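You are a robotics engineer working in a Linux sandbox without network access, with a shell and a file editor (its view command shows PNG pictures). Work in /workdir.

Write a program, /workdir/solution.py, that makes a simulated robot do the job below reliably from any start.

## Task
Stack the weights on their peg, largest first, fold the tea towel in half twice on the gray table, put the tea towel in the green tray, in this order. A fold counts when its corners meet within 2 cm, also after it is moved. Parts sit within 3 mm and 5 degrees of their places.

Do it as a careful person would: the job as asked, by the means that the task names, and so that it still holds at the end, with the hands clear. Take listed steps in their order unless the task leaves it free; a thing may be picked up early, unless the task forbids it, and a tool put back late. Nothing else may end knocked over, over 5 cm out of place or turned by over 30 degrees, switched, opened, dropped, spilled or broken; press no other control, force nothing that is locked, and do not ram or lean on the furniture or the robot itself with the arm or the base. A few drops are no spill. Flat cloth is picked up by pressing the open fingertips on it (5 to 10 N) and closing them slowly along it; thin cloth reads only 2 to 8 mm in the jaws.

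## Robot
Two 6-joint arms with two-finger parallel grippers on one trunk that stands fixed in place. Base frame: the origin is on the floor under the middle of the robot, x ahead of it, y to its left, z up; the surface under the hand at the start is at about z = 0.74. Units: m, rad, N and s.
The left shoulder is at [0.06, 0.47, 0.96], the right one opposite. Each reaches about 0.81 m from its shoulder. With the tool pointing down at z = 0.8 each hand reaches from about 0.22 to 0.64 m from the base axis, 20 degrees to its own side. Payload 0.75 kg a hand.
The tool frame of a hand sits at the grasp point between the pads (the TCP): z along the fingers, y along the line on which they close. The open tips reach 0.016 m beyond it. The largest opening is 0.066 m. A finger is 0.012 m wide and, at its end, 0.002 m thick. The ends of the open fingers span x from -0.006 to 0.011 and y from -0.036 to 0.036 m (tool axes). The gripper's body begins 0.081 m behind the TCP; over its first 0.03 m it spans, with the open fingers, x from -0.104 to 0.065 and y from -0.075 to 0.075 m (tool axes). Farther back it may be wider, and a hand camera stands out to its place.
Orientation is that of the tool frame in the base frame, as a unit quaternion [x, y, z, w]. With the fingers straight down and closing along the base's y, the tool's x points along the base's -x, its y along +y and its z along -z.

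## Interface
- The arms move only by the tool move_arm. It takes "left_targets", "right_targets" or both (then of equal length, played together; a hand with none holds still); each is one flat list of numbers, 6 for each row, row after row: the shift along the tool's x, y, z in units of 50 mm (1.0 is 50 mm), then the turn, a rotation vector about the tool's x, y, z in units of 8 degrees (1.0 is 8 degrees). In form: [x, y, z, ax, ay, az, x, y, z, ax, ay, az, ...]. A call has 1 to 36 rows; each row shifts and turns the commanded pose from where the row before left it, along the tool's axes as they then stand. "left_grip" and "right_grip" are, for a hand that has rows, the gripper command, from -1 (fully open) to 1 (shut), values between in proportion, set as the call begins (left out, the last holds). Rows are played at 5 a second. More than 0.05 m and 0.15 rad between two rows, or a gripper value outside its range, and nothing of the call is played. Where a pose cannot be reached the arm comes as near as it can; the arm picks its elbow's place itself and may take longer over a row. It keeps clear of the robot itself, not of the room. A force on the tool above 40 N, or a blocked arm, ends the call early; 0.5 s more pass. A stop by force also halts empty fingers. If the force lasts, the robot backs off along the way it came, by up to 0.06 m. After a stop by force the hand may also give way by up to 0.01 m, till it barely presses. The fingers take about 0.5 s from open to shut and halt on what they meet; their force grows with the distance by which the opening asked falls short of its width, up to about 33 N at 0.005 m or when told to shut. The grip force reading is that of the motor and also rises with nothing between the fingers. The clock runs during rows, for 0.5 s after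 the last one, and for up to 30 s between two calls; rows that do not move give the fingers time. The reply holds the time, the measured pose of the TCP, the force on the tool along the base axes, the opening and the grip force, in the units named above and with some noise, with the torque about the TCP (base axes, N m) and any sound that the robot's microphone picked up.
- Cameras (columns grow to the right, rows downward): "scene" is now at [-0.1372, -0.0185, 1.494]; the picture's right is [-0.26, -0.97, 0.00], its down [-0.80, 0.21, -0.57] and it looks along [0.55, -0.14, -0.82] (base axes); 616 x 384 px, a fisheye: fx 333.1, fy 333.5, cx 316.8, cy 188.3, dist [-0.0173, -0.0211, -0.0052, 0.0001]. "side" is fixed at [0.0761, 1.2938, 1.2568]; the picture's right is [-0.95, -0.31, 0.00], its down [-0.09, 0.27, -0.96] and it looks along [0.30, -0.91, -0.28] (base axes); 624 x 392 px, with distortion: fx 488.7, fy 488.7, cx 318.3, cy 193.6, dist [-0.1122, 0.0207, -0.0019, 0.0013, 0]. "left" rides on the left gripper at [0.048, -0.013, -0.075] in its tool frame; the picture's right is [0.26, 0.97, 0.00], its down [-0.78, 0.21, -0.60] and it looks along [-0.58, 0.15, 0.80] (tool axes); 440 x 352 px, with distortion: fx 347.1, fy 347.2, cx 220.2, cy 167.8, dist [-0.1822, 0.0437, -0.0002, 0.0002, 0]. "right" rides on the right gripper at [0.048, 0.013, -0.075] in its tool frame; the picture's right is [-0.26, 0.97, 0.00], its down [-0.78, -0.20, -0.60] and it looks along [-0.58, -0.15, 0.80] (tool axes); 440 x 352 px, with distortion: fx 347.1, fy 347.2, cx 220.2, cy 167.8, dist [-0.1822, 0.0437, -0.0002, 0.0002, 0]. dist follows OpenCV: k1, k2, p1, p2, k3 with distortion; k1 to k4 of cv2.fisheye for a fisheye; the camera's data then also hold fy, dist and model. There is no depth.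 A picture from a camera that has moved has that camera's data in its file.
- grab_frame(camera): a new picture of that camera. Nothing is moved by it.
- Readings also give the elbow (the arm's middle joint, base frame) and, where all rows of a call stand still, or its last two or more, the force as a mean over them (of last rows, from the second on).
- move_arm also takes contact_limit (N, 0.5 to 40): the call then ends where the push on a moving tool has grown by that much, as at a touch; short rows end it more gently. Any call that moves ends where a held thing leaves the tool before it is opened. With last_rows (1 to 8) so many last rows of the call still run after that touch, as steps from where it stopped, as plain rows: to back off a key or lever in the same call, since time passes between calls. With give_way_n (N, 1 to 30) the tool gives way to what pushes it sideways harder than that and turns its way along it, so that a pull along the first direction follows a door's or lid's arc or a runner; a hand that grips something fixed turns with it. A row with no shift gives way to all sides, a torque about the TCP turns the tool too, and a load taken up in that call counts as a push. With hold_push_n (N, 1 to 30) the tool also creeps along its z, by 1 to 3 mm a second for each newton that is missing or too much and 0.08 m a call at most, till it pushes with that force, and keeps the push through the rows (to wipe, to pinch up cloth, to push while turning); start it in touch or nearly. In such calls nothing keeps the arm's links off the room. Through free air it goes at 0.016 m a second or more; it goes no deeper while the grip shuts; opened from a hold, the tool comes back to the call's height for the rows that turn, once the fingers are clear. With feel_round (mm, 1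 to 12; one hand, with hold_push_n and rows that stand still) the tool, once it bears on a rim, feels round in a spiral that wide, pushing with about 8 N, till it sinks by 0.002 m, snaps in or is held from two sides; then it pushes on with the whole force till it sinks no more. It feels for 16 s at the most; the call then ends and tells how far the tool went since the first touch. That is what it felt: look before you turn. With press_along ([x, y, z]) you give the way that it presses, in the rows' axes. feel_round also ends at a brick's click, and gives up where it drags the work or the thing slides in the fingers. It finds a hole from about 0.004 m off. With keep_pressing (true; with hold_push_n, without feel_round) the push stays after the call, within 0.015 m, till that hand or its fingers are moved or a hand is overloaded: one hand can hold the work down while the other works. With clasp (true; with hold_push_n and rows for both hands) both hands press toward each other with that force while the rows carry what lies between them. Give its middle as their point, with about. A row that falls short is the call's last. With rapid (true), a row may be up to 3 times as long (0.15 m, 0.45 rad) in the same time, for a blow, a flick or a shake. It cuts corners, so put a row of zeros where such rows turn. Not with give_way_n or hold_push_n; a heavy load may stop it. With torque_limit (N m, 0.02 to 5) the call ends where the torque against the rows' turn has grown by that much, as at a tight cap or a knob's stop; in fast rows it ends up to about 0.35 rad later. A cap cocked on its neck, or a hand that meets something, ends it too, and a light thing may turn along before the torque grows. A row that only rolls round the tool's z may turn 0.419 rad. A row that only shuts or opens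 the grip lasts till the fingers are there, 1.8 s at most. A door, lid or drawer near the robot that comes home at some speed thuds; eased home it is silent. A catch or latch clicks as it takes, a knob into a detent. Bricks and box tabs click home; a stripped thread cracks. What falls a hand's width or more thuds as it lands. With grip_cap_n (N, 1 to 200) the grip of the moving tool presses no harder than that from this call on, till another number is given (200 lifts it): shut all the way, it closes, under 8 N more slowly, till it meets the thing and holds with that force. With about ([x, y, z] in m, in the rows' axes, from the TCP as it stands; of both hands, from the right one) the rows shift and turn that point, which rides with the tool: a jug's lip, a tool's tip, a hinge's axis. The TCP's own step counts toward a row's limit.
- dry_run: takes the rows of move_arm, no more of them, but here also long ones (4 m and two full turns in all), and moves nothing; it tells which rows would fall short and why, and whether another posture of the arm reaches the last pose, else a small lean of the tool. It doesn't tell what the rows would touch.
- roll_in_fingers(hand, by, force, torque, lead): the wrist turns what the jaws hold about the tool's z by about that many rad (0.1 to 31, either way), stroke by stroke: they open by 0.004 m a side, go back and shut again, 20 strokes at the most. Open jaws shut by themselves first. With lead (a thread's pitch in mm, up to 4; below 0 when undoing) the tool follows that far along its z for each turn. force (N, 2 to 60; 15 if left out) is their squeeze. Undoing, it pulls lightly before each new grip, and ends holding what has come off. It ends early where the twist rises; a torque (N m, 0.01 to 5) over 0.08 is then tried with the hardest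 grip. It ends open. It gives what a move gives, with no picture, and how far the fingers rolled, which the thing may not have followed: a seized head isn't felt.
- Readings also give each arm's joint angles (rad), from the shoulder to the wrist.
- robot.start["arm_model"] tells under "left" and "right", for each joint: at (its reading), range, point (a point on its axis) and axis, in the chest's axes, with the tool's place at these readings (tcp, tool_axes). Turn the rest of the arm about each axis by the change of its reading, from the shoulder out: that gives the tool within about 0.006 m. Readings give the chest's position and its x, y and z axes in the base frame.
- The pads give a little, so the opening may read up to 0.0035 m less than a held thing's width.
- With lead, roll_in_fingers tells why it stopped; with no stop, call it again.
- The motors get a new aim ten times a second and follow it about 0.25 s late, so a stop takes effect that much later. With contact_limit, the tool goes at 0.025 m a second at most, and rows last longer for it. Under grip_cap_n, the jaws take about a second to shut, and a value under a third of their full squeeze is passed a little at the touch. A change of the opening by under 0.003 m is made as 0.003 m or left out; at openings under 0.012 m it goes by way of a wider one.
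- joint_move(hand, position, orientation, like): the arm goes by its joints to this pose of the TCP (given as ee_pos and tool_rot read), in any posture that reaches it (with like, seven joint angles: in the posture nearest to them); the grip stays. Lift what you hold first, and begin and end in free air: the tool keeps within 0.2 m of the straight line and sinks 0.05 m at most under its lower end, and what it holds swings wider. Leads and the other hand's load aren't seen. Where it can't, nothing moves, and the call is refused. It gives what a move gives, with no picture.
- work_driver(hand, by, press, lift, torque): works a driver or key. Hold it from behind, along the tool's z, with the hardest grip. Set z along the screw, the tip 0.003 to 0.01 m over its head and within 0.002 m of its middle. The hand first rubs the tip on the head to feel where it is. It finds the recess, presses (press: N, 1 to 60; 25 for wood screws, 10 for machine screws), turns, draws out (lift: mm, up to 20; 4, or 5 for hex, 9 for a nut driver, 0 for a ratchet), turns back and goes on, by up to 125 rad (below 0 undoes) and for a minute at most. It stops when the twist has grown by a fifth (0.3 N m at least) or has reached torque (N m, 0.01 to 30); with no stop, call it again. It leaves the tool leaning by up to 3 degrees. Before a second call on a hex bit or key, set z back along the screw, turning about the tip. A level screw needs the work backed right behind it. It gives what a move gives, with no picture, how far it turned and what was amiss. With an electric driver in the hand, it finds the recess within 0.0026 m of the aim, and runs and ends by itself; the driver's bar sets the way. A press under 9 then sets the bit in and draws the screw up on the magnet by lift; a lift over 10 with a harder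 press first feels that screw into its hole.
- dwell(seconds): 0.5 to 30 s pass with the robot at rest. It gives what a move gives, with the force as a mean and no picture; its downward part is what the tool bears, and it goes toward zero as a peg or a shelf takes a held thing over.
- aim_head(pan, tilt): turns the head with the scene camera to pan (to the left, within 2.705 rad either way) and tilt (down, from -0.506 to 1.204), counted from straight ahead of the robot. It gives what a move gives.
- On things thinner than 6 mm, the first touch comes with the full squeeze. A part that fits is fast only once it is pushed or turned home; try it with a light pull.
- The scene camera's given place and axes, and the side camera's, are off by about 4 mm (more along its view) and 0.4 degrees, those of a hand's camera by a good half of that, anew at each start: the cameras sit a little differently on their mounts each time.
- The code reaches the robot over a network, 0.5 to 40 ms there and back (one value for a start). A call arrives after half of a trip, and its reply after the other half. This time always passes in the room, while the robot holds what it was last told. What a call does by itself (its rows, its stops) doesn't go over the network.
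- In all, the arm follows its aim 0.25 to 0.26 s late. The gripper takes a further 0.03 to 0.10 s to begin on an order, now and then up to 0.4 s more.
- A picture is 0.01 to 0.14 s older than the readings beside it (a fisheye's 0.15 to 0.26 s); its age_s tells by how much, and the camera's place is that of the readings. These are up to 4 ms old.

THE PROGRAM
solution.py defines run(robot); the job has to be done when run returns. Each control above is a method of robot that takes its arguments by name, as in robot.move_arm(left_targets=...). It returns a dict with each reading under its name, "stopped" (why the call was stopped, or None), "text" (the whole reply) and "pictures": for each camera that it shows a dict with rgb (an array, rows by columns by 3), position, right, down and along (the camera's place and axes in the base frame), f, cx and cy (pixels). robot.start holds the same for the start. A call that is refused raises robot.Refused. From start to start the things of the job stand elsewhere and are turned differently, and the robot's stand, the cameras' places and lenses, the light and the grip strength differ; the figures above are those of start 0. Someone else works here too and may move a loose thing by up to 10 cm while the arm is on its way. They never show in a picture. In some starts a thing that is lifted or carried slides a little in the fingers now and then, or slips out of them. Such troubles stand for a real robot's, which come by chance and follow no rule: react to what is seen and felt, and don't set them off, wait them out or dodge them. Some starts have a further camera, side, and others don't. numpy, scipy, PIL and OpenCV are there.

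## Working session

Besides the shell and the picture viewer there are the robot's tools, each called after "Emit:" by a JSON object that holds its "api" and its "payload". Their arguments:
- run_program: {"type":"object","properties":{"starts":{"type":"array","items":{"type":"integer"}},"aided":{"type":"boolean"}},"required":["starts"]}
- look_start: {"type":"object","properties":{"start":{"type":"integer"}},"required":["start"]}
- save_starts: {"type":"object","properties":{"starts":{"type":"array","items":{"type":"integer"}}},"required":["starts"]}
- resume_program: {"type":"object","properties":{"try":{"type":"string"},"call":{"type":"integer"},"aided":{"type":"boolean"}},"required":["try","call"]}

Start 0 reads:
time_s: 0.0
left_ee_pos: [0.3801, 0.2793, 1.0917]
left_tool_rot: [0.0, 1.0, 0.004, -0.004]
left_ft_force: [-0.8, 0.3, 0.2]
left_ft_torque: [-0.03, 0.0, -0.03]
left_width: 0.0659
left_grasp_force: 0.0
left_joint angles: [0.539, 0.059, 0.0, 1.391, -0.002, 1.703, 0.538]
left_elbow: [0.126, 0.43, 1.2559]
right_ee_pos: [0.3522, -0.0373, 0.9998]
right_tool_rot: [-0.001, 1.0, -0.006, -0.004]
right_ft_force: [0.9, 0.7, 0.0]
right_ft_torque: [-0.01, 0.05, -0.02]
right_width: 0.0659
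right_grasp_force: 0.0
right_joint angles: [0.977, 0.641, 0.0, 0.815, 0.0, 1.703, 0.974]
right_elbow: [0.1869, -0.282, 1.165]
chest position: [0.0, 0.0002, 0.9598]
chest axes: [[1.0, 0.0004, 0.0], [-0.0004, 1.0, 0.0], [0.0, 0.0, 1.0]]
head pan, tilt: [-0.258, 0.969]
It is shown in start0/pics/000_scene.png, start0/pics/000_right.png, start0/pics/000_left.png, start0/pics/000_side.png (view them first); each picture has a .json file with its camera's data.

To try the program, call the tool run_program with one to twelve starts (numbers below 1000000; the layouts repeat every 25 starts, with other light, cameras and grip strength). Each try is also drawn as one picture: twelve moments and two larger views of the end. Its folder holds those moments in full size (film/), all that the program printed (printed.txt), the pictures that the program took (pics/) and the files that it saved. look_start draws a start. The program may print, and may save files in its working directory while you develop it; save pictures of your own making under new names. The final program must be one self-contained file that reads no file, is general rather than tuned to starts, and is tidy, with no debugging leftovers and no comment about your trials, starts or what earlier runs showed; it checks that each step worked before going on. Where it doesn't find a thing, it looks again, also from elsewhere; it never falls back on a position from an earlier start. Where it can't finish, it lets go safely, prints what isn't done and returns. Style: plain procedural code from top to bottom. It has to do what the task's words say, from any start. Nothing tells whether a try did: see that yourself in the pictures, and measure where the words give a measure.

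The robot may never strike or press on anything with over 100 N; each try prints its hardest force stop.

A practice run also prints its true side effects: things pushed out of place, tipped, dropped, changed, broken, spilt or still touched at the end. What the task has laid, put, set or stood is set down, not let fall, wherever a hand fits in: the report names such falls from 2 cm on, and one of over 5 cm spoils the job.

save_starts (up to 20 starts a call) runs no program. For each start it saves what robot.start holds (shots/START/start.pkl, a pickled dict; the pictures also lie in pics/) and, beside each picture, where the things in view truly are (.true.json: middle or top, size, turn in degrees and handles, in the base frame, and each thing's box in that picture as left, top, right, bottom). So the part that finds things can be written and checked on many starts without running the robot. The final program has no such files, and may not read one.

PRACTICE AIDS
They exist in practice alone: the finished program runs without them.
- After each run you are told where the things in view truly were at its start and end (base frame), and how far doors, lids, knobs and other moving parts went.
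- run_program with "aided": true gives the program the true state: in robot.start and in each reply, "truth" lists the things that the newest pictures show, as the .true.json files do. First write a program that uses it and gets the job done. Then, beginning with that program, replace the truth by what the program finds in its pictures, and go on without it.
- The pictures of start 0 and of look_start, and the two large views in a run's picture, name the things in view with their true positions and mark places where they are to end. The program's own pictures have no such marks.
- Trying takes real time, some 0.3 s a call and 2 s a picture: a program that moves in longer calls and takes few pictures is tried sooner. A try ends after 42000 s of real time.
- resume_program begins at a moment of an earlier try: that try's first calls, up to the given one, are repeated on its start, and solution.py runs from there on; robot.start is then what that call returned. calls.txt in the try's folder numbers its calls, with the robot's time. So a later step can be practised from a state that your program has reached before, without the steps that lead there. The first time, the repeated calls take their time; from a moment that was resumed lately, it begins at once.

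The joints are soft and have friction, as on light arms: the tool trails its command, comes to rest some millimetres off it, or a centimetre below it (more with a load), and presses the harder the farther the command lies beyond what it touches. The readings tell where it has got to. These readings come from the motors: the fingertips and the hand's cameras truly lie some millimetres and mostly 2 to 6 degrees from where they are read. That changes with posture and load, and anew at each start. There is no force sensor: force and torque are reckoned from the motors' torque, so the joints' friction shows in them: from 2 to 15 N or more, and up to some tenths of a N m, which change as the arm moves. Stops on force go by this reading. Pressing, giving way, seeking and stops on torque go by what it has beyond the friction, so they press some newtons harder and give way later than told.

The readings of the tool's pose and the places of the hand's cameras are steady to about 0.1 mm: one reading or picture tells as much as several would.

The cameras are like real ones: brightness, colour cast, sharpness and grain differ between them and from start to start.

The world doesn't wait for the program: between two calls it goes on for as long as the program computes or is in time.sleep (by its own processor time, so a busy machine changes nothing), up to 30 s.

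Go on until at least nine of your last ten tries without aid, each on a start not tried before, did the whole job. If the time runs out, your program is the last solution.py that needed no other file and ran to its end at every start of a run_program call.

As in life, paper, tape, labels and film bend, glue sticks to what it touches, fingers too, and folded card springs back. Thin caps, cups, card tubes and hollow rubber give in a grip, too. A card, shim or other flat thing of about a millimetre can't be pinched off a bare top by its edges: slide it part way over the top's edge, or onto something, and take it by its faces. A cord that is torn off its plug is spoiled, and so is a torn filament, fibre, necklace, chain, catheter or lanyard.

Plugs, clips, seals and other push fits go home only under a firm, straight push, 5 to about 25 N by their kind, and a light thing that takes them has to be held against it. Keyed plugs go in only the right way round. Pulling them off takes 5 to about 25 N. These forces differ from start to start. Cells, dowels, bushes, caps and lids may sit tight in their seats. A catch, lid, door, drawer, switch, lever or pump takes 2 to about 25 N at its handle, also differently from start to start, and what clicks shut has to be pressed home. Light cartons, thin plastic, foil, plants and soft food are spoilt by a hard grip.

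```bash
cd /workdir; ls -laR . | head -50; cat start0/pics/*.json; nproc; free -g; python3 -V; pip list 2>/dev/null
```

```text
.:
total 16
drwxr-xr-x  4 agent agent 4096 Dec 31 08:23 .
drwxr-xr-x 22 root  root  4096 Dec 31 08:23 ..
drwxr-xr-x  2 agent agent 4096 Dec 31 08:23 pics
drwxr-xr-x  3 agent agent 4096 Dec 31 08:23 start0

./pics:
total 8
drwxr-xr-x 2 agent agent 4096 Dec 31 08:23 .
drwxr-xr-x 4 agent agent 4096 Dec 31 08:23 ..

./start0:
total 12
drwxr-xr-x 3 agent agent 4096 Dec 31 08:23 .
drwxr-xr-x 4 agent agent 4096 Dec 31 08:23 ..
drwxr-xr-x 2 agent agent 4096 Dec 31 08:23 pics

./start0/pics:
total 1028
drwxr-xr-x 2 agent agent   4096 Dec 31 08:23 .
drwxr-xr-x 3 agent agent   4096 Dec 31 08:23 ..
-rw-r--r-- 1 agent agent    275 Jan  1  1970 000_left.json
-rw-r--r-- 1 agent agent 177339 Jan  1  1970 000_left.png
-rw-r--r-- 1 agent agent    278 Jan  1  1970 000_right.json
-rw-r--r-- 1 agent agent 196311 Jan  1  1970 000_right.png
-rw-r--r-- 1 agent agent    277 Jan  1  1970 000_scene.json
-rw-r--r-- 1 agent agent 289242 Jan  1  1970 000_scene.png
-rw-r--r-- 1 agent agent    277 Jan  1  1970 000_side.json
-rw-r--r-- 1 agent agent 359823 Jan  1  1970 000_side.png
{"position": [0.3328, 0.266, 1.1679], "right": [-0.2551, 0.9668, 0.0108], "down": [0.7812, 0.1995, 0.5916], "along": [0.5698, 0.1594, -0.8061], "f": 347.1, "cx": 220.2, "cy": 167.8, "fy": 347.2, "dist": [-0.1822, 0.0437, -0.0002, 0.0002, 0], "model": "radial", "age_s": 0.03}{"position": [0.3049, -0.0232, 1.0751], "right": [0.2547, 0.967, -0.0137], "down": [0.7808, -0.1973, 0.5928], "along": [0.5705, -0.1617, -0.8053], "f": 347.1, "cx": 220.2, "cy": 167.8, "fy": 347.2, "dist": [-0.1822, 0.0437, -0.0002, 0.0002, 0], "model": "radial", "age_s": 0.04}{"position": [-0.1372, -0.0185, 1.494], "right": [-0.2552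, -0.9669, 0.0], "down": [-0.797, 0.2103, -0.5663], "along": [0.5475, -0.1445, -0.8242], "f": 333.1, "cx": 316.8, "cy": 188.3, "fy": 333.5, "dist": [-0.0173, -0.0211, -0.0052, 0.0001], "model": "fisheye", "age_s": 0.222}{"position": [0.0761, 1.2938, 1.2568], "right": [-0.9506, -0.3103, 0.0], "down": [-0.0881, 0.2698, -0.9589], "along": [0.2976, -0.9115, -0.2838], "f": 488.7, "cx": 318.3, "cy": 193.6, "fy": 488.7, "dist": [-0.1122, 0.0207, -0.0019, 0.0013, 0], "model": "radial", "age_s": 0.05}2
               total        used        free      shared  buff/cache   available
Mem:               3           0           3           0           0           3
Swap:              0           0           0
Python 3.13.15
```

View /workdir/start0/pics/000_scene.png

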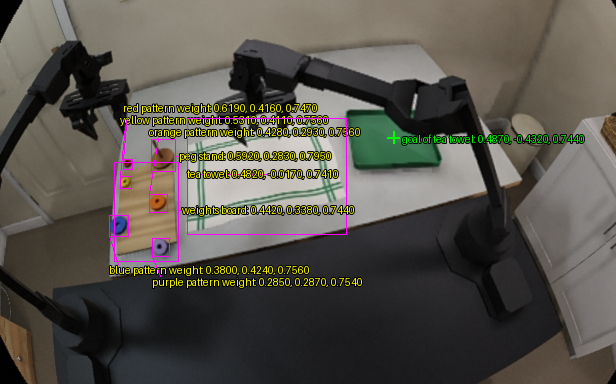

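View /workdir/start0/pics/000_right.png

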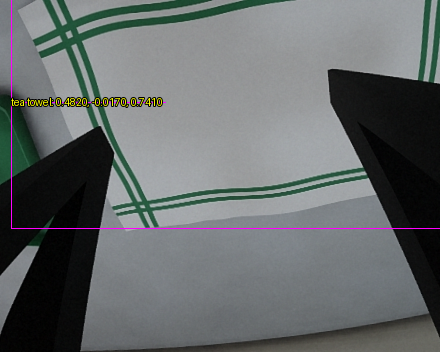

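View /workdir/start0/pics/000_left.png

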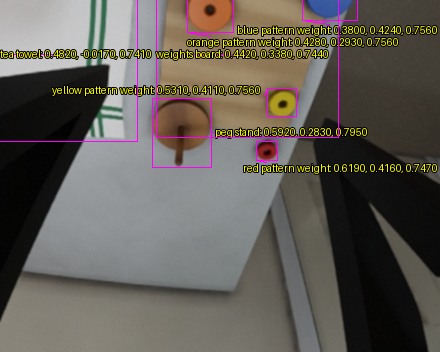

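View /workdir/start0/pics/000_side.png

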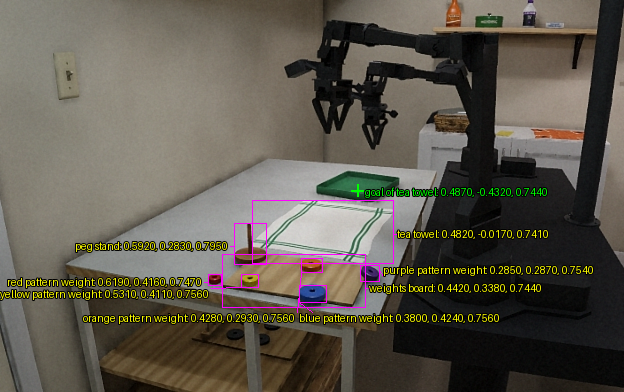

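Emit:
{"api": "save_starts", "payload": {"starts": [0,1,2,3,4,5,6,7,8,9,10,11,12,13,14,15,16,17,18,19]}}

```text
shots/0: start.pkl, pics/000_scene.true.json, pics/000_right.true.json, pics/000_left.true.json, pics/000_side.true.json
shots/1: start.pkl, pics/000_scene.true.json, pics/000_right.true.json, pics/000_left.true.json, pics/000_side.true.json
shots/2: start.pkl, pics/000_scene.true.json, pics/000_right.true.json, pics/000_left.true.json, pics/000_side.true.json
shots/3: start.pkl, pics/000_scene.true.json, pics/000_right.true.json, pics/000_left.true.json, pics/000_side.true.json
shots/4: start.pkl, pics/000_scene.true.json, pics/000_right.true.json, pics/000_left.true.json, pics/000_side.true.json
shots/5: start.pkl, pics/000_scene.true.json, pics/000_right.true.json, pics/000_left.true.json, pics/000_side.true.json
shots/6: start.pkl, pics/000_scene.true.json, pics/000_right.true.json, pics/000_left.true.json, pics/000_side.true.json
shots/7: start.pkl, pics/000_scene.true.json, pics/000_right.true.json, pics/000_left.true.json, pics/000_side.true.json
shots/8: start.pkl, pics/000_scene.true.json, pics/000_right.true.json, pics/000_left.true.json, pics/000_side.true.json
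shots/9: start.pkl, pics/000_scene.true.json, pics/000_right.true.json, pics/000_left.true.json, pics/000_side.true.json
shots/10: start.pkl, pics/000_scene.true.json, pics/000_right.true.json, pics/000_left.true.json, pics/000_side.true.json
shots/11: start.pkl, pics/000_scene.true.json, pics/000_right.true.json, pics/000_left.true.json, pics/000_side.true.json
shots/12: start.pkl, pics/000_scene.true.json, pics/000_right.true.json, pics/000_left.true.json, pics/000_side.true.json
shots/13: start.pkl, pics/000_scene.true.json, pics/000_right.true.json, pics/000_left.true.json, pics/000_side.true.json
shots/14: start.pkl, pics/000_scene.true.json, pics/000_right.true.json, pics/000_left.true.json, pics/000_side.true.json
shots/15: start.pkl, pics/000_scene.true.json, pics/000_right.true.json, pics/000_left.true.json, pics/000_side.true.json
shots/16: start.pkl, pics/000_scene.true.json, pics/000_right.true.json, pics/000_left.true.json, pics/000_side.true.json
shots/17: start.pkl, pics/000_scene.true.json, pics/000_right.true.json, pics/000_left.true.json, pics/000_side.true.json
shots/18: start.pkl, pics/000_scene.true.json, pics/000_right.true.json, pics/000_left.true.json, pics/000_side.true.json
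shots/19: start.pkl, pics/000_scene.true.json, pics/000_right.true.json, pics/000_left.true.json, pics/000_side.true.json
```

```bash
cd /workdir; ls; ls -R shots/0; cat shots/0/pics/000_scene.true.json; python3 -c "
import pickle
d=pickle.load(open('shots/0/start.pkl','rb'))
for k,v in d.items():
    if k=='pictures':
        for c,p in v.items():
            print(c,{a:(b if a!='rgb' else b.shape) for a,b in p.items()})
    else: print(k,v)
"; python3 -c "import cv2,scipy,numpy,PIL;print(cv2.__version__,scipy.__version__,numpy.__version__)"; python3 -c "import matplotlib"; python3 -c "import torch"; python3 -c "import sklearn"; python3 -c "import numba"; which gcc g++
```

```text
pics
shots
start0
shots/0:
pics
start.pkl

shots/0/pics:
000_left.json
000_left.png
000_left.true.json
000_right.json
000_right.png
000_right.true.json
000_scene.json
000_scene.png
000_scene.true.json
000_side.json
000_side.png
000_side.true.json
{"time_s": 0.0, "things": [{"name": "peg stand", "centre": [0.592, 0.283, 0.795], "size": [0.08, 0.08, 0.092], "yaw": -162.0, "tilt": 0, "foot_top_z": [0.749, 0.841], "box": [151, 139, 175, 171]}, {"name": "blue pattern weight", "centre": [0.38, 0.424, 0.756], "size": [0.058, 0.055, 0.014], "yaw": 70.0, "tilt": 0, "foot_top_z": [0.749, 0.763], "box": [109, 215, 128, 236]}, {"name": "orange pattern weight", "centre": [0.428, 0.293, 0.756], "size": [0.051, 0.048, 0.014], "yaw": 91.0, "tilt": 0, "foot_top_z": [0.749, 0.763], "box": [149, 194, 167, 212]}, {"name": "purple pattern weight", "centre": [0.285, 0.287, 0.754], "size": [0.044, 0.042, 0.014], "yaw": -162.0, "tilt": 20, "foot_top_z": [0.738, 0.769], "box": [152, 238, 169, 256]}, {"name": "yellow pattern weight", "centre": [0.531, 0.411, 0.756], "size": [0.037, 0.035, 0.014], "yaw": -64.0, "tilt":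 0, "foot_top_z": [0.749, 0.763], "box": [120, 176, 131, 188]}, {"name": "red pattern weight", "centre": [0.619, 0.416, 0.747], "size": [0.03, 0.029, 0.014], "yaw": -62.0, "tilt": 0, "foot_top_z": [0.74, 0.754], "box": [123, 159, 132, 169]}, {"name": "tea towel", "centre": [0.482, -0.017, 0.741], "corners": [[0.321, 0.213, 0.741], [0.322, -0.23, 0.741], [0.637, -0.24, 0.742], [0.637, 0.203, 0.741]], "top_z": 0.743, "own_corners": [[0.321, 0.213, 0.741], [0.322, -0.23, 0.741], [0.637, -0.24, 0.742], [0.637, 0.203, 0.741]], "lies_open": 1.0, "box": [187, 118, 346, 234]}, {"name": "gray table", "top": [0.632, -0.18, 0.74], "size": [1.26, 0.78], "yaw": 90.0}, {"name": "linen tray", "top": [0.487, -0.432, 0.744], "size": [0.264, 0.224], "yaw": -101.0}, {"name": "weights board", "centre": [0.442, 0.338, 0.744], "size": [0.19, 0.3, 0.009], "yaw": 91.0, "tilt": 0, "foot_top_z": [0.74, 0.749], "box": [114, 162, 178, 261]}]}stopped None
text time_s: 0.0
left_ee_pos: [0.3801, 0.2793, 1.0917]
left_tool_rot: [0.0, 1.0, 0.004, -0.004]
left_ft_force: [-0.8, 0.3, 0.2]
left_ft_torque: [-0.03, 0.0, -0.03]
left_width: 0.0659
left_grasp_force: 0.0
left_joint angles: [0.539, 0.059, 0.0, 1.391, -0.002, 1.703, 0.538]
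left_elbow: [0.126, 0.43, 1.2559]
right_ee_pos: [0.3522, -0.0373, 0.9998]
right_tool_rot: [-0.001, 1.0, -0.006, -0.004]
right_ft_force: [0.9, 0.7, 0.0]
right_ft_torque: [-0.01, 0.05, -0.02]
right_width: 0.0659
right_grasp_force: 0.0
right_joint angles: [0.977, 0.641, 0.0, 0.815, 0.0, 1.703, 0.974]
right_elbow: [0.1869, -0.282, 1.165]
chest position: [0.0, 0.0002, 0.9598]
chest axes: [[1.0, 0.0004, 0.0], [-0.0004, 1.0, 0.0], [0.0, 0.0, 1.0]]
head pan, tilt: [-0.258, 0.969]
time_s 0.0
left_ee_pos [0.3801, 0.2793, 1.0917]
left_tool_rot [0.0, 1.0, 0.004, -0.004]
left_ft_force [-0.8, 0.3, 0.2]
left_ft_torque [-0.03, 0.0, -0.03]
left_width 0.0659
left_grasp_force 0.0
left_joint angles [0.539, 0.059, 0.0, 1.391, -0.002, 1.703, 0.538]
left_elbow [0.126, 0.43, 1.2559]
right_ee_pos [0.3522, -0.0373, 0.9998]
right_tool_rot [-0.001, 1.0, -0.006, -0.004]
right_ft_force [0.9, 0.7, 0.0]
right_ft_torque [-0.01, 0.05, -0.02]
right_width 0.0659
right_grasp_force 0.0
right_joint angles [0.977, 0.641, 0.0, 0.815, 0.0, 1.703, 0.974]
right_elbow [0.1869, -0.282, 1.165]
chest position [0.0, 0.0002, 0.9598]
chest axes [[1.0, 0.0004, 0.0], [-0.0004, 1.0, 0.0], [0.0, 0.0, 1.0]]
head pan, tilt [-0.258, 0.969]
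scene {'position': array([-0.1372, -0.0185,  1.494 ]), 'right': array([-0.2552, -0.9669,  0.    ]), 'down': array([-0.797 ,  0.2103, -0.5663]), 'along': array([ 0.5475, -0.1445, -0.8242]), 'f': 333.1, 'cx': 316.8, 'cy': 188.3, 'fy': 333.5, 'dist': array([-0.0173, -0.0211, -0.0052,  0.0001]), 'model': 'fisheye', 'age_s': 0.222, 'rgb': (384, 616, 3)}
right {'position': array([ 0.3049, -0.0232,  1.0751]), 'right': array([ 0.2547,  0.967 , -0.0137]), 'down': array([ 0.7808, -0.1973,  0.5928]), 'along': array([ 0.5705, -0.1617, -0.8053]), 'f': 347.1, 'cx': 220.2, 'cy': 167.8, 'fy': 347.2, 'dist': array([-0.1822,  0.0437, -0.0002,  0.0002,  0.    ]), 'model': 'radial', 'age_s': 0.04, 'rgb': (352, 440, 3)}
left {'position': array([0.3328, 0.266 , 1.1679]), 'right': array([-0.2551,  0.9668,  0.0108]), 'down': array([0.7812, 0.1995, 0.5916]), 'along': array([ 0.5698,  0.1594, -0.8061]), 'f': 347.1, 'cx': 220.2, 'cy': 167.8, 'fy': 347.2, 'dist': array([-0.1822,  0.0437, -0.0002,  0.0002,  0.    ]), 'model': 'radial', 'age_s': 0.03, 'rgb': (352, 440, 3)}
side {'position': array([0.0761, 1.2938, 1.2568]), 'right': array([-0.9506, -0.3103,  0.    ]), 'down': array([-0.0881,  0.2698, -0.9589]), 'along': array([ 0.2976, -0.9115, -0.2838]), 'f': 488.7, 'cx': 318.3, 'cy': 193.6, 'fy': 488.7, 'dist': array([-0.1122,  0.0207, -0.0019,  0.0013,  0.    ]), 'model': 'radial', 'age_s': 0.05, 'rgb': (392, 624, 3)}
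arm_model {'left': {'at': [0.53878, 0.06004, 0.0, 1.39155, -0.00192, 1.70257, 0.53721], 'range': [[-3.05433, 3.05433], [-1.81514, 1.22173], [0.0, 0.0], [0.03491, 3.10669], [-3.05433, 3.05433], [-1.8326, 2.19911], [-3.05433, 3.05433]], 'point': [[0.06, 0.47, -0.0481], [0.06, 0.47, 0.0], [0.06, 0.47, 0.0], [0.1265, 0.4303, 0.2959], [0.2969, 0.3284, 0.3197], [0.3821, 0.2774, 0.3316], [0.3811, 0.2783, 0.2268]], 'axis': [[0.0, 0.0, -1.0], [0.5131, 0.8583, 0.0], [0.0, 0.0, 0.0], [0.5131, 0.8583, 0.0], [-0.8522, 0.5095, -0.1189], [0.5129, 0.8584, 0.0019], [0.0099, -0.0081, 0.9999]], 'slides': [False, False, False, False, False, False, False], 'tcp': [0.3802, 0.279, 0.1318], 'tool_axes': [[-1.0, 0.0006, 0.0092], [0.0006, 1.0, 0.0081], [-0.0091, 0.0081, -0.9999]]}, 'right': {'at': [0.97669, 0.64036, 0.0, 0.81437, 0.00052, 1.70274, 0.97459], 'range': [[-3.05433, 3.05433], [-1.81514, 1.22173], [0.0, 0.0], [0.03491, 3.10669], [-3.05433, 3.05433], [-1.8326, 2.19911], [-3.05433, 3.05433]], 'point': [[0.06, -0.47, -0.048], [0.06, -0.47, 0.0], [0.06, -0.47, 0.0], [0.1871, -0.2819, 0.205], [0.2983, -0.1172, 0.2281], [0.3538, -0.0349, 0.2397], [0.3529, -0.0363, 0.1349]], 'axis': [[0.0, 0.0, 1.0], [-0.8287, 0.5597, 0.0], [0.0, 0.0, 0.0], [-0.8287, 0.5597, 0.0], [0.556, 0.8231, 0.1156], [-0.8287, 0.5597, 0.0005], [-0.0094, -0.0129, -0.9999]], 'slides': [False, False, False, False, False, False, False], 'tcp': [0.352, -0.0375, 0.0399], 'tool_axes': [[-1.0, -0.0014, 0.0086], [-0.0015, 0.9999, -0.0129], [-0.0086, -0.0129, -0.9999]]}}
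4.12.0 1.16.1 2.3.5Traceback (most recent call last):
  File "<string>", line 1, in <module>
    import matplotlib
ModuleNotFoundError: No module named 'matplotlib'
Traceback (most recent call last):
  File "<string>", line 1, in <module>
    import torch
ModuleNotFoundError: No module named 'torch'
Traceback (most recent call last):
  File "<string>", line 1, in <module>
    import sklearn
ModuleNotFoundError: No module named 'sklearn'
Traceback (most recent call last):
  File "<string>", line 1, in <module>
    import numba
ModuleNotFoundError: No module named 'numba'
which: no gcc in (/usr/local/sbin:/usr/local/bin:/usr/sbin:/usr/bin:/sbin:/bin)
which: no g++ in (/usr/local/sbin:/usr/local/bin:/usr/sbin:/usr/bin:/sbin:/bin)
```

Emit:
{"api": "save_starts", "payload": {"starts": [20,21,22,23,24,25,26,27,28,29,30,31,32,33,34,35,36,37,38,39]}}

```text
shots/20: start.pkl, pics/000_scene.true.json, pics/000_right.true.json, pics/000_left.true.json, pics/000_side.true.json
shots/21: start.pkl, pics/000_scene.true.json, pics/000_right.true.json, pics/000_left.true.json, pics/000_side.true.json
shots/22: start.pkl, pics/000_scene.true.json, pics/000_right.true.json, pics/000_left.true.json, pics/000_side.true.json
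shots/23: start.pkl, pics/000_scene.true.json, pics/000_right.true.json, pics/000_left.true.json, pics/000_side.true.json
shots/24: start.pkl, pics/000_scene.true.json, pics/000_right.true.json, pics/000_left.true.json, pics/000_side.true.json
shots/25: start.pkl, pics/000_scene.true.json, pics/000_right.true.json, pics/000_left.true.json, pics/000_side.true.json
shots/26: start.pkl, pics/000_scene.true.json, pics/000_right.true.json, pics/000_left.true.json, pics/000_side.true.json
shots/27: start.pkl, pics/000_scene.true.json, pics/000_right.true.json, pics/000_left.true.json, pics/000_side.true.json
shots/28: start.pkl, pics/000_scene.true.json, pics/000_right.true.json, pics/000_left.true.json, pics/000_side.true.json
shots/29: start.pkl, pics/000_scene.true.json, pics/000_right.true.json, pics/000_left.true.json, pics/000_side.true.json
shots/30: start.pkl, pics/000_scene.true.json, pics/000_right.true.json, pics/000_left.true.json, pics/000_side.true.json
shots/31: start.pkl, pics/000_scene.true.json, pics/000_right.true.json, pics/000_left.true.json, pics/000_side.true.json
shots/32: start.pkl, pics/000_scene.true.json, pics/000_right.true.json, pics/000_left.true.json, pics/000_side.true.json
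shots/33: start.pkl, pics/000_scene.true.json, pics/000_right.true.json, pics/000_left.true.json, pics/000_side.true.json
shots/34: start.pkl, pics/000_scene.true.json, pics/000_right.true.json, pics/000_left.true.json, pics/000_side.true.json
shots/35: start.pkl, pics/000_scene.true.json, pics/000_right.true.json, pics/000_left.true.json, pics/000_side.true.json
shots/36: start.pkl, pics/000_scene.true.json, pics/000_right.true.json, pics/000_left.true.json, pics/000_side.true.json
shots/37: start.pkl, pics/000_scene.true.json, pics/000_right.true.json, pics/000_left.true.json, pics/000_side.true.json
shots/38: start.pkl, pics/000_scene.true.json, pics/000_right.true.json, pics/000_left.true.json, pics/000_side.true.json
shots/39: start.pkl, pics/000_scene.true.json, pics/000_right.true.json, pics/000_left.true.json, pics/000_side.true.json
```

```bash
cd /workdir; cat > /tmp/ls.py <<'E'
import json,pickle,glob
for s in range(0,27):
    try: d=pickle.load(open(f'shots/{s}/start.pkl','rb'))
    except Exception as e: continue
    T={}
    for f in glob.glob(f'shots/{s}/pics/*.true.json'):
        for t in json.load(open(f))['things']: T[t['name']]=t
    print('==',s,list(d['pictures']),d['left_ee_pos'],d['right_ee_pos'],d['head pan, tilt'],d['chest position'])
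    for n,t in T.items():
        if 'corners' in t: print('  ',n,t['corners'])
        else: print('  ',n,t.get('centre',t.get('top')),t.get('size'),t.get('yaw'),t.get('tilt',''))
E
python3 /tmp/ls.py | cut -c1-170 | head -150
```

```text
== 0 ['scene', 'right', 'left', 'side'] [0.3801, 0.2793, 1.0917] [0.3522, -0.0373, 0.9998] [-0.258, 0.969] [0.0, 0.0002, 0.9598]
   peg stand [0.592, 0.283, 0.795] [0.08, 0.08, 0.092] -162.0 0
   blue pattern weight [0.38, 0.424, 0.756] [0.058, 0.055, 0.014] 70.0 0
   orange pattern weight [0.428, 0.293, 0.756] [0.051, 0.048, 0.014] 91.0 0
   purple pattern weight [0.285, 0.287, 0.754] [0.044, 0.042, 0.014] -162.0 20
   yellow pattern weight [0.531, 0.411, 0.756] [0.037, 0.035, 0.014] -64.0 0
   red pattern weight [0.619, 0.416, 0.747] [0.03, 0.029, 0.014] -62.0 0
   tea towel [[0.321, 0.213, 0.741], [0.322, -0.23, 0.741], [0.637, -0.24, 0.742], [0.637, 0.203, 0.741]]
   gray table [0.632, -0.18, 0.74] [1.26, 0.78] 90.0 
   linen tray [0.487, -0.432, 0.744] [0.264, 0.224] -101.0 
   weights board [0.442, 0.338, 0.744] [0.19, 0.3, 0.009] 91.0 0
== 1 ['scene', 'right', 'left', 'side'] [0.305, 0.2865, 1.1262] [0.3471, -0.0695, 1.0002] [-0.216, 1.201] [-0.0, 0.0001, 0.96]
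   peg stand [0.58, 0.302, 0.795] [0.08, 0.08, 0.092] -16.0 0
   blue pattern weight [0.6, 0.478, 0.756] [0.058, 0.055, 0.014] -153.0 0
   orange pattern weight [0.442, 0.308, 0.756] [0.051, 0.048, 0.014] 13.0 0
   purple pattern weight [0.294, 0.455, 0.754] [0.044, 0.042, 0.014] -32.0 19
   yellow pattern weight [0.428, 0.407, 0.756] [0.037, 0.035, 0.014] 138.0 0
   red pattern weight [0.51, 0.441, 0.756] [0.03, 0.029, 0.014] -159.0 0
   tea towel [[0.309, 0.277, 0.741], [0.311, -0.167, 0.741], [0.627, -0.176, 0.742], [0.625, 0.267, 0.741]]
   gray table [0.632, -0.13, 0.74] [1.26, 0.78] 90.0 
   linen tray [0.492, -0.334, 0.744] [0.264, 0.224] -97.0 
   green tray [0.492, -0.334, 0.755] [0.27, 0.23, 0.03] -97.0 0
   weights board [0.452, 0.395, 0.744] [0.19, 0.3, 0.009] 90.0 0
== 2 ['scene', 'right', 'left', 'side'] [0.445, 0.374, 1.0383] [0.3505, -0.0516, 1.0269] [-0.218, 1.054] [0.0, -0.0, 0.9601]
   peg stand [0.672, 0.369, 0.793] [0.08, 0.08, 0.092] 82.0 11
   blue pattern weight [0.34, 0.391, 0.753] [0.058, 0.055, 0.014] 134.0 12
   orange pattern weight [0.497, 0.255, 0.756] [0.051, 0.048, 0.014] -150.0 0
   purple pattern weight [0.423, 0.314, 0.756] [0.044, 0.042, 0.014] -87.0 0
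   yellow pattern weight [0.49, 0.383, 0.756] [0.037, 0.035, 0.014] 88.0 0
   red pattern weight [0.546, 0.4, 0.756] [0.03, 0.029, 0.014] 56.0 0
   tea towel [[0.396, 0.211, 0.741], [0.397, -0.232, 0.741], [0.712, -0.242, 0.742], [0.712, 0.201, 0.741]]
   gray table [0.682, -0.18, 0.74] [1.26, 0.78] 90.0 
   linen tray [0.644, -0.425, 0.744] [0.264, 0.224] -99.0 
   weights board [0.503, 0.338, 0.744] [0.19, 0.3, 0.009] 88.0 0
== 3 ['scene', 'right', 'left', 'side'] [0.415, 0.3376, 1.0302] [0.3407, -0.098, 1.0426] [-0.297, 0.548] [0.0001, -0.0001, 0.9599]
   peg stand [0.63, 0.335, 0.794] [0.08, 0.08, 0.092] -138.0 13
   blue pattern weight [0.366, 0.374, 0.756] [0.058, 0.055, 0.014] 94.0 0
   orange pattern weight [0.479, 0.32, 0.756] [0.051, 0.048, 0.014] -124.0 0
   purple pattern weight [0.404, 0.264, 0.756] [0.044, 0.042, 0.014] 148.0 0
   yellow pattern weight [0.306, 0.295, 0.752] [0.037, 0.035, 0.014] -94.0 16
   red pattern weight [0.443, 0.414, 0.756] [0.03, 0.029, 0.014] 167.0 0
   tea towel [[0.273, 0.22, 0.741], [0.288, -0.223, 0.741], [0.603, -0.223, 0.742], [0.589, 0.22, 0.741]]
   gray table [0.632, -0.18, 0.74] [1.26, 0.78] 90.0 
   linen tray [0.568, -0.406, 0.744] [0.264, 0.224] -78.0 
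   weights board [0.469, 0.336, 0.744] [0.19, 0.3, 0.009] 94.0 0
== 4 ['scene', 'right', 'left', 'side'] [0.3017, 0.7435, 1.0866] [0.3334, -0.1195, 1.0016] [-0.367, 0.979] [0.0001, 0.0, 0.9601]
   peg stand [0.602, 0.235, 0.795] [0.08, 0.08, 0.092] -173.0 0
   blue pattern weight [0.33, 0.34, 0.756] [0.058, 0.055, 0.014] 20.0 0
   orange pattern weight [0.441, 0.261, 0.756] [0.051, 0.048, 0.014] -120.0 0
   purple pattern weight [0.334, 0.24, 0.756] [0.044, 0.042, 0.014] 56.0 0
   yellow pattern weight [0.521, 0.308, 0.756] [0.037, 0.035, 0.014] -160.0 0
   red pattern weight [0.606, 0.359, 0.756] [0.03, 0.029, 0.014] 78.0 0
   tea towel [[0.319, 0.16, 0.741], [0.324, -0.283, 0.741], [0.639, -0.291, 0.742], [0.635, 0.152, 0.741]]
   gray table [0.632, -0.23, 0.74] [1.26, 0.78] 90.0 
   linen tray [0.562, -0.475, 0.744] [0.264, 0.224] -83.0 
== 5 ['scene', 'right', 'left', 'side'] [0.3011, 0.7435, 1.0729] [0.2797, -0.0759, 1.0715] [0.04, 0.784] [-0.0001, 0.0002, 0.9601]
   peg stand [0.636, 0.272, 0.795] [0.08, 0.08, 0.092] -80.0 0
   blue pattern weight [0.335, 0.278, 0.753] [0.058, 0.055, 0.014] -98.0 12
   orange pattern weight [0.522, 0.19, 0.754] [0.051, 0.048, 0.014] 65.0 16
   purple pattern weight [0.47, 0.297, 0.756] [0.044, 0.042, 0.014] 167.0 0
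   yellow pattern weight [0.568, 0.359, 0.756] [0.037, 0.035, 0.014] -22.0 0
   red pattern weight [0.376, 0.19, 0.752] [0.03, 0.029, 0.014] -35.0 24
   tea towel [[0.359, 0.177, 0.741], [0.361, -0.267, 0.741], [0.677, -0.276, 0.742], [0.675, 0.167, 0.741]]
   gray table [0.682, -0.23, 0.74] [1.26, 0.78] 90.0 
   linen tray [0.599, -0.489, 0.744] [0.264, 0.224] -84.0 
== 6 ['scene', 'right', 'left', 'side'] [0.423, 0.357, 1.0318] [0.3487, -0.0605, 1.0008] [-0.222, 0.62] [-0.0001, 0.0001, 0.96]
   peg stand [0.615, 0.306, 0.792] [0.08, 0.08, 0.092] -143.0 10
   blue pattern weight [0.395, 0.423, 0.756] [0.058, 0.055, 0.014] 66.0 0
   orange pattern weight [0.461, 0.315, 0.756] [0.051, 0.048, 0.014] -173.0 0
   purple pattern weight [0.288, 0.399, 0.754] [0.044, 0.042, 0.014] 76.0 21
   yellow pattern weight [0.573, 0.448, 0.756] [0.037, 0.035, 0.014] -101.0 0
   red pattern weight [0.506, 0.416, 0.756] [0.03, 0.029, 0.014] -159.0 0
   tea towel [[0.309, 0.277, 0.741], [0.312, -0.166, 0.741], [0.627, -0.176, 0.742], [0.625, 0.268, 0.741]]
   gray table [0.632, -0.13, 0.74] [1.26, 0.78] 90.0 
   linen tray [0.578, -0.355, 0.744] [0.264, 0.224] -108.0 
   weights board [0.444, 0.391, 0.744] [0.19, 0.3, 0.009] 91.0 0
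== 7 ['scene', 'right', 'left', 'side'] [0.3495, 0.3178, 1.1064] [0.2899, 0.0026, 1.0342] [-0.279, 1.201] [0.0001, 0.0001, 0.96]
   peg stand [0.614, 0.397, 0.793] [0.08, 0.08, 0.092] 98.0 11
   blue pattern weight [0.425, 0.473, 0.756] [0.058, 0.055, 0.014] -80.0 0
   orange pattern weight [0.384, 0.398, 0.756] [0.051, 0.048, 0.014] 10.0 0
   purple pattern weight [0.352, 0.486, 0.756] [0.044, 0.042, 0.014] -63.0 0
   yellow pattern weight [0.485, 0.329, 0.752] [0.037, 0.035, 0.014] 12.0 14
   red pattern weight [0.546, 0.526, 0.756] [0.03, 0.029, 0.014] 92.0 0
   tea towel [[0.309, 0.327, 0.741], [0.311, -0.116, 0.741], [0.627, -0.126, 0.742], [0.625, 0.318, 0.741]]
   gray table [0.632, -0.08, 0.74] [1.26, 0.78] 90.0 
   linen tray [0.494, -0.308, 0.744] [0.264, 0.224] -109.0 
   weights board [0.446, 0.438, 0.744] [0.19, 0.3, 0.009] 92.0 0
== 8 ['scene', 'right', 'left', 'side'] [0.3525, 0.2255, 1.0506] [0.345, -0.0792, 1.0192] [-0.197, 0.913] [-0.0002, -0.0001, 0.96]
   peg stand [0.597, 0.278, 0.792] [0.08, 0.08, 0.092] -97.0 8
   blue pattern weight [0.297, 0.421, 0.755] [0.058, 0.055, 0.014] 11.0 16
   orange pattern weight [0.418, 0.283, 0.753] [0.051, 0.048, 0.014] -77.0 11
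   purple pattern weight [0.289, 0.319, 0.753] [0.044, 0.042, 0.014] -33.0 16
   yellow pattern weight [0.443, 0.368, 0.756] [0.037, 0.035, 0.014] 48.0 0
   red pattern weight [0.541, 0.384, 0.756] [0.03, 0.029, 0.014] -114.0 0
   tea towel [[0.309, 0.277, 0.741], [0.311, -0.167, 0.741], [0.627, -0.176, 0.742], [0.625, 0.267, 0.741]]
   gray table [0.632, -0.13, 0.74] [1.26, 0.78] 90.0 
   linen tray [0.594, -0.374, 0.744] [0.264, 0.224] -68.0 
   weights board [0.452, 0.395, 0.744] [0.19, 0.3, 0.009] 90.0 0
== 9 ['scene', 'right', 'left', 'side'] [0.3973, 0.3552, 1.0122] [0.3525, -0.031, 0.9646] [0.243, 0.808] [-0.0, 0.0001, 0.96]
   peg stand [0.317, 0.406, 0.795] [0.08, 0.08, 0.092] -172.0 0
   blue pattern weight [0.456, 0.31, 0.756] [0.058, 0.055, 0.014] -177.0 0
   orange pattern weight [0.614, 0.393, 0.753] [0.051, 0.048, 0.014] 12.0 15
   purple pattern weight [0.338, 0.278, 0.756] [0.044, 0.042, 0.014] -174.0 0
   yellow pattern weight [0.613, 0.316, 0.753] [0.037, 0.035, 0.014] -90.0 20
   red pattern weight [0.427, 0.252, 0.756] [0.03, 0.029, 0.014] -97.0 0
   tea towel [[0.314, 0.214, 0.741], [0.323, -0.229, 0.741], [0.638, -0.233, 0.742], [0.63, 0.209, 0.741]]
   gray table [0.632, -0.18, 0.74] [1.26, 0.78] 90.0 
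   linen tray [0.591, -0.407, 0.744] [0.264, 0.224] -66.0 
   weights board [0.452, 0.345, 0.744] [0.19, 0.3, 0.009] 90.0 0
== 10 ['scene', 'right', 'left', 'side'] [0.2839, 0.755, 0.9893] [0.3479, -0.0663, 1.0014] [-0.087, 0.681] [-0.0, -0.0002, 0.9602]
   peg stand [0.617, 0.24, 0.792] [0.08, 0.08, 0.092] -57.0 10
   blue pattern weight [0.453, 0.34, 0.756] [0.058, 0.055, 0.014] 21.0 0
   orange pattern weight [0.442, 0.24, 0.754] [0.051, 0.048, 0.014] 91.0 16
   purple pattern weight [0.294, 0.302, 0.754] [0.044, 0.042, 0.014] 67.0 19
   yellow pattern weight [0.615, 0.379, 0.752] [0.037, 0.035, 0.014] -8.0 17
   red pattern weight [0.538, 0.448, 0.753] [0.03, 0.029, 0.014] -175.0 29
   tea towel [[0.309, 0.227, 0.741], [0.311, -0.217, 0.741], [0.627, -0.226, 0.742], [0.625, 0.217, 0.741]]
   gray table [0.632, -0.18, 0.74] [1.26, 0.78] 90.0 
   linen tray [0.613, -0.431, 0.744] [0.264, 0.224] -102.0 
== 11 ['scene', 'right', 'left', 'side'] [0.4082, 0.331, 1.0322] [0.3493, -0.0545, 1.0009] [0.138, 0.803] [0.0001, -0.0001, 0.9601]
   peg stand [0.39, 0.308, 0.795] [0.08, 0.08, 0.092] -174.0 0
   blue pattern weight [0.549, 0.372, 0.756] [0.058, 0.055, 0.014] 79.0 0
   orange pattern weight [0.292, 0.283, 0.753] [0.051, 0.048, 0.014] 88.0 11
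   purple pattern weight [0.522, 0.444, 0.756] [0.044, 0.042, 0.014] 96.0 0
   yellow pattern weight [0.381, 0.467, 0.756] [0.037, 0.035, 0.014] 126.0 0
   red pattern weight [0.452, 0.431, 0.756] [0.03, 0.029, 0.014] 19.0 0
   tea towel [[0.259, 0.277, 0.741], [0.262, -0.166, 0.741], [0.577, -0.176, 0.742], [0.575, 0.268, 0.741]]
   gray table [0.582, -0.13, 0.74] [1.26, 0.78] 90.0 
   linen tray [0.44, -0.371, 0.744] [0.264, 0.224] -74.0 
   weights board [0.402, 0.395, 0.744] [0.19, 0.3, 0.009] 90.0 0
   green tray [0.44, -0.371, 0.755] [0.27, 0.23, 0.03] -74.0 0
== 12 ['scene', 'right', 'left', 'side'] [0.3204, 0.2686, 1.0934] [0.2862, -0.0465, 1.0454] [-0.318, 1.122] [-0.0, -0.0, 0.96]
   peg stand [0.652, 0.341, 0.793] [0.08, 0.08, 0.092] 28.0 11
   blue pattern weight [0.345, 0.386, 0.756] [0.058, 0.055, 0.014] -30.0 0
   orange pattern weight [0.476, 0.317, 0.756] [0.051, 0.048, 0.014] -153.0 0
   purple pattern weight [0.536, 0.41, 0.756] [0.044, 0.042, 0.014] -98.0 0
   yellow pattern weight [0.332, 0.3, 0.755] [0.037, 0.035, 0.014] -79.0 28
   red pattern weight [0.411, 0.282, 0.752] [0.03, 0.029, 0.014] 14.0 17
   tea towel [[0.359, 0.277, 0.741], [0.361, -0.167, 0.741], [0.677, -0.176, 0.742], [0.675, 0.267, 0.741]]
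   gray table [0.682, -0.13, 0.74] [1.26, 0.78] 90.0 
   linen tray [0.616, -0.373, 0.744] [0.264, 0.224] -103.0 
   weights board [0.483, 0.393, 0.744] [0.19, 0.3, 0.009] 92.0 0
== 13 ['scene', 'right', 'left', 'side'] [0.3296, 0.1298, 1.0019] [0.3191, -0.1537, 1.0611] [0.019, 1.112] [0.0001, 0.0001, 0.96]
   peg stand [0.38, 0.297, 0.795] [0.08, 0.08, 0.092] -177.0 0
   blue pattern weight [0.484, 0.282, 0.756] [0.058, 0.055, 0.014] -167.0 0
   orange pattern weight [0.391, 0.135, 0.755] [0.051, 0.048, 0.014] 71.0 16
   purple pattern weight [0.299, 0.328, 0.756] [0.044, 0.042, 0.014] 85.0 0
   yellow pattern weight [0.292, 0.262, 0.756] [0.037, 0.035, 0.014] -17.0 0
   red pattern weight [0.565, 0.159, 0.754] [0.03, 0.029, 0.014] -138.0 31
   tea towel [[0.259, 0.127, 0.741], [0.262, -0.316, 0.741], [0.577, -0.326, 0.742], [0.575, 0.118, 0.741]]
```

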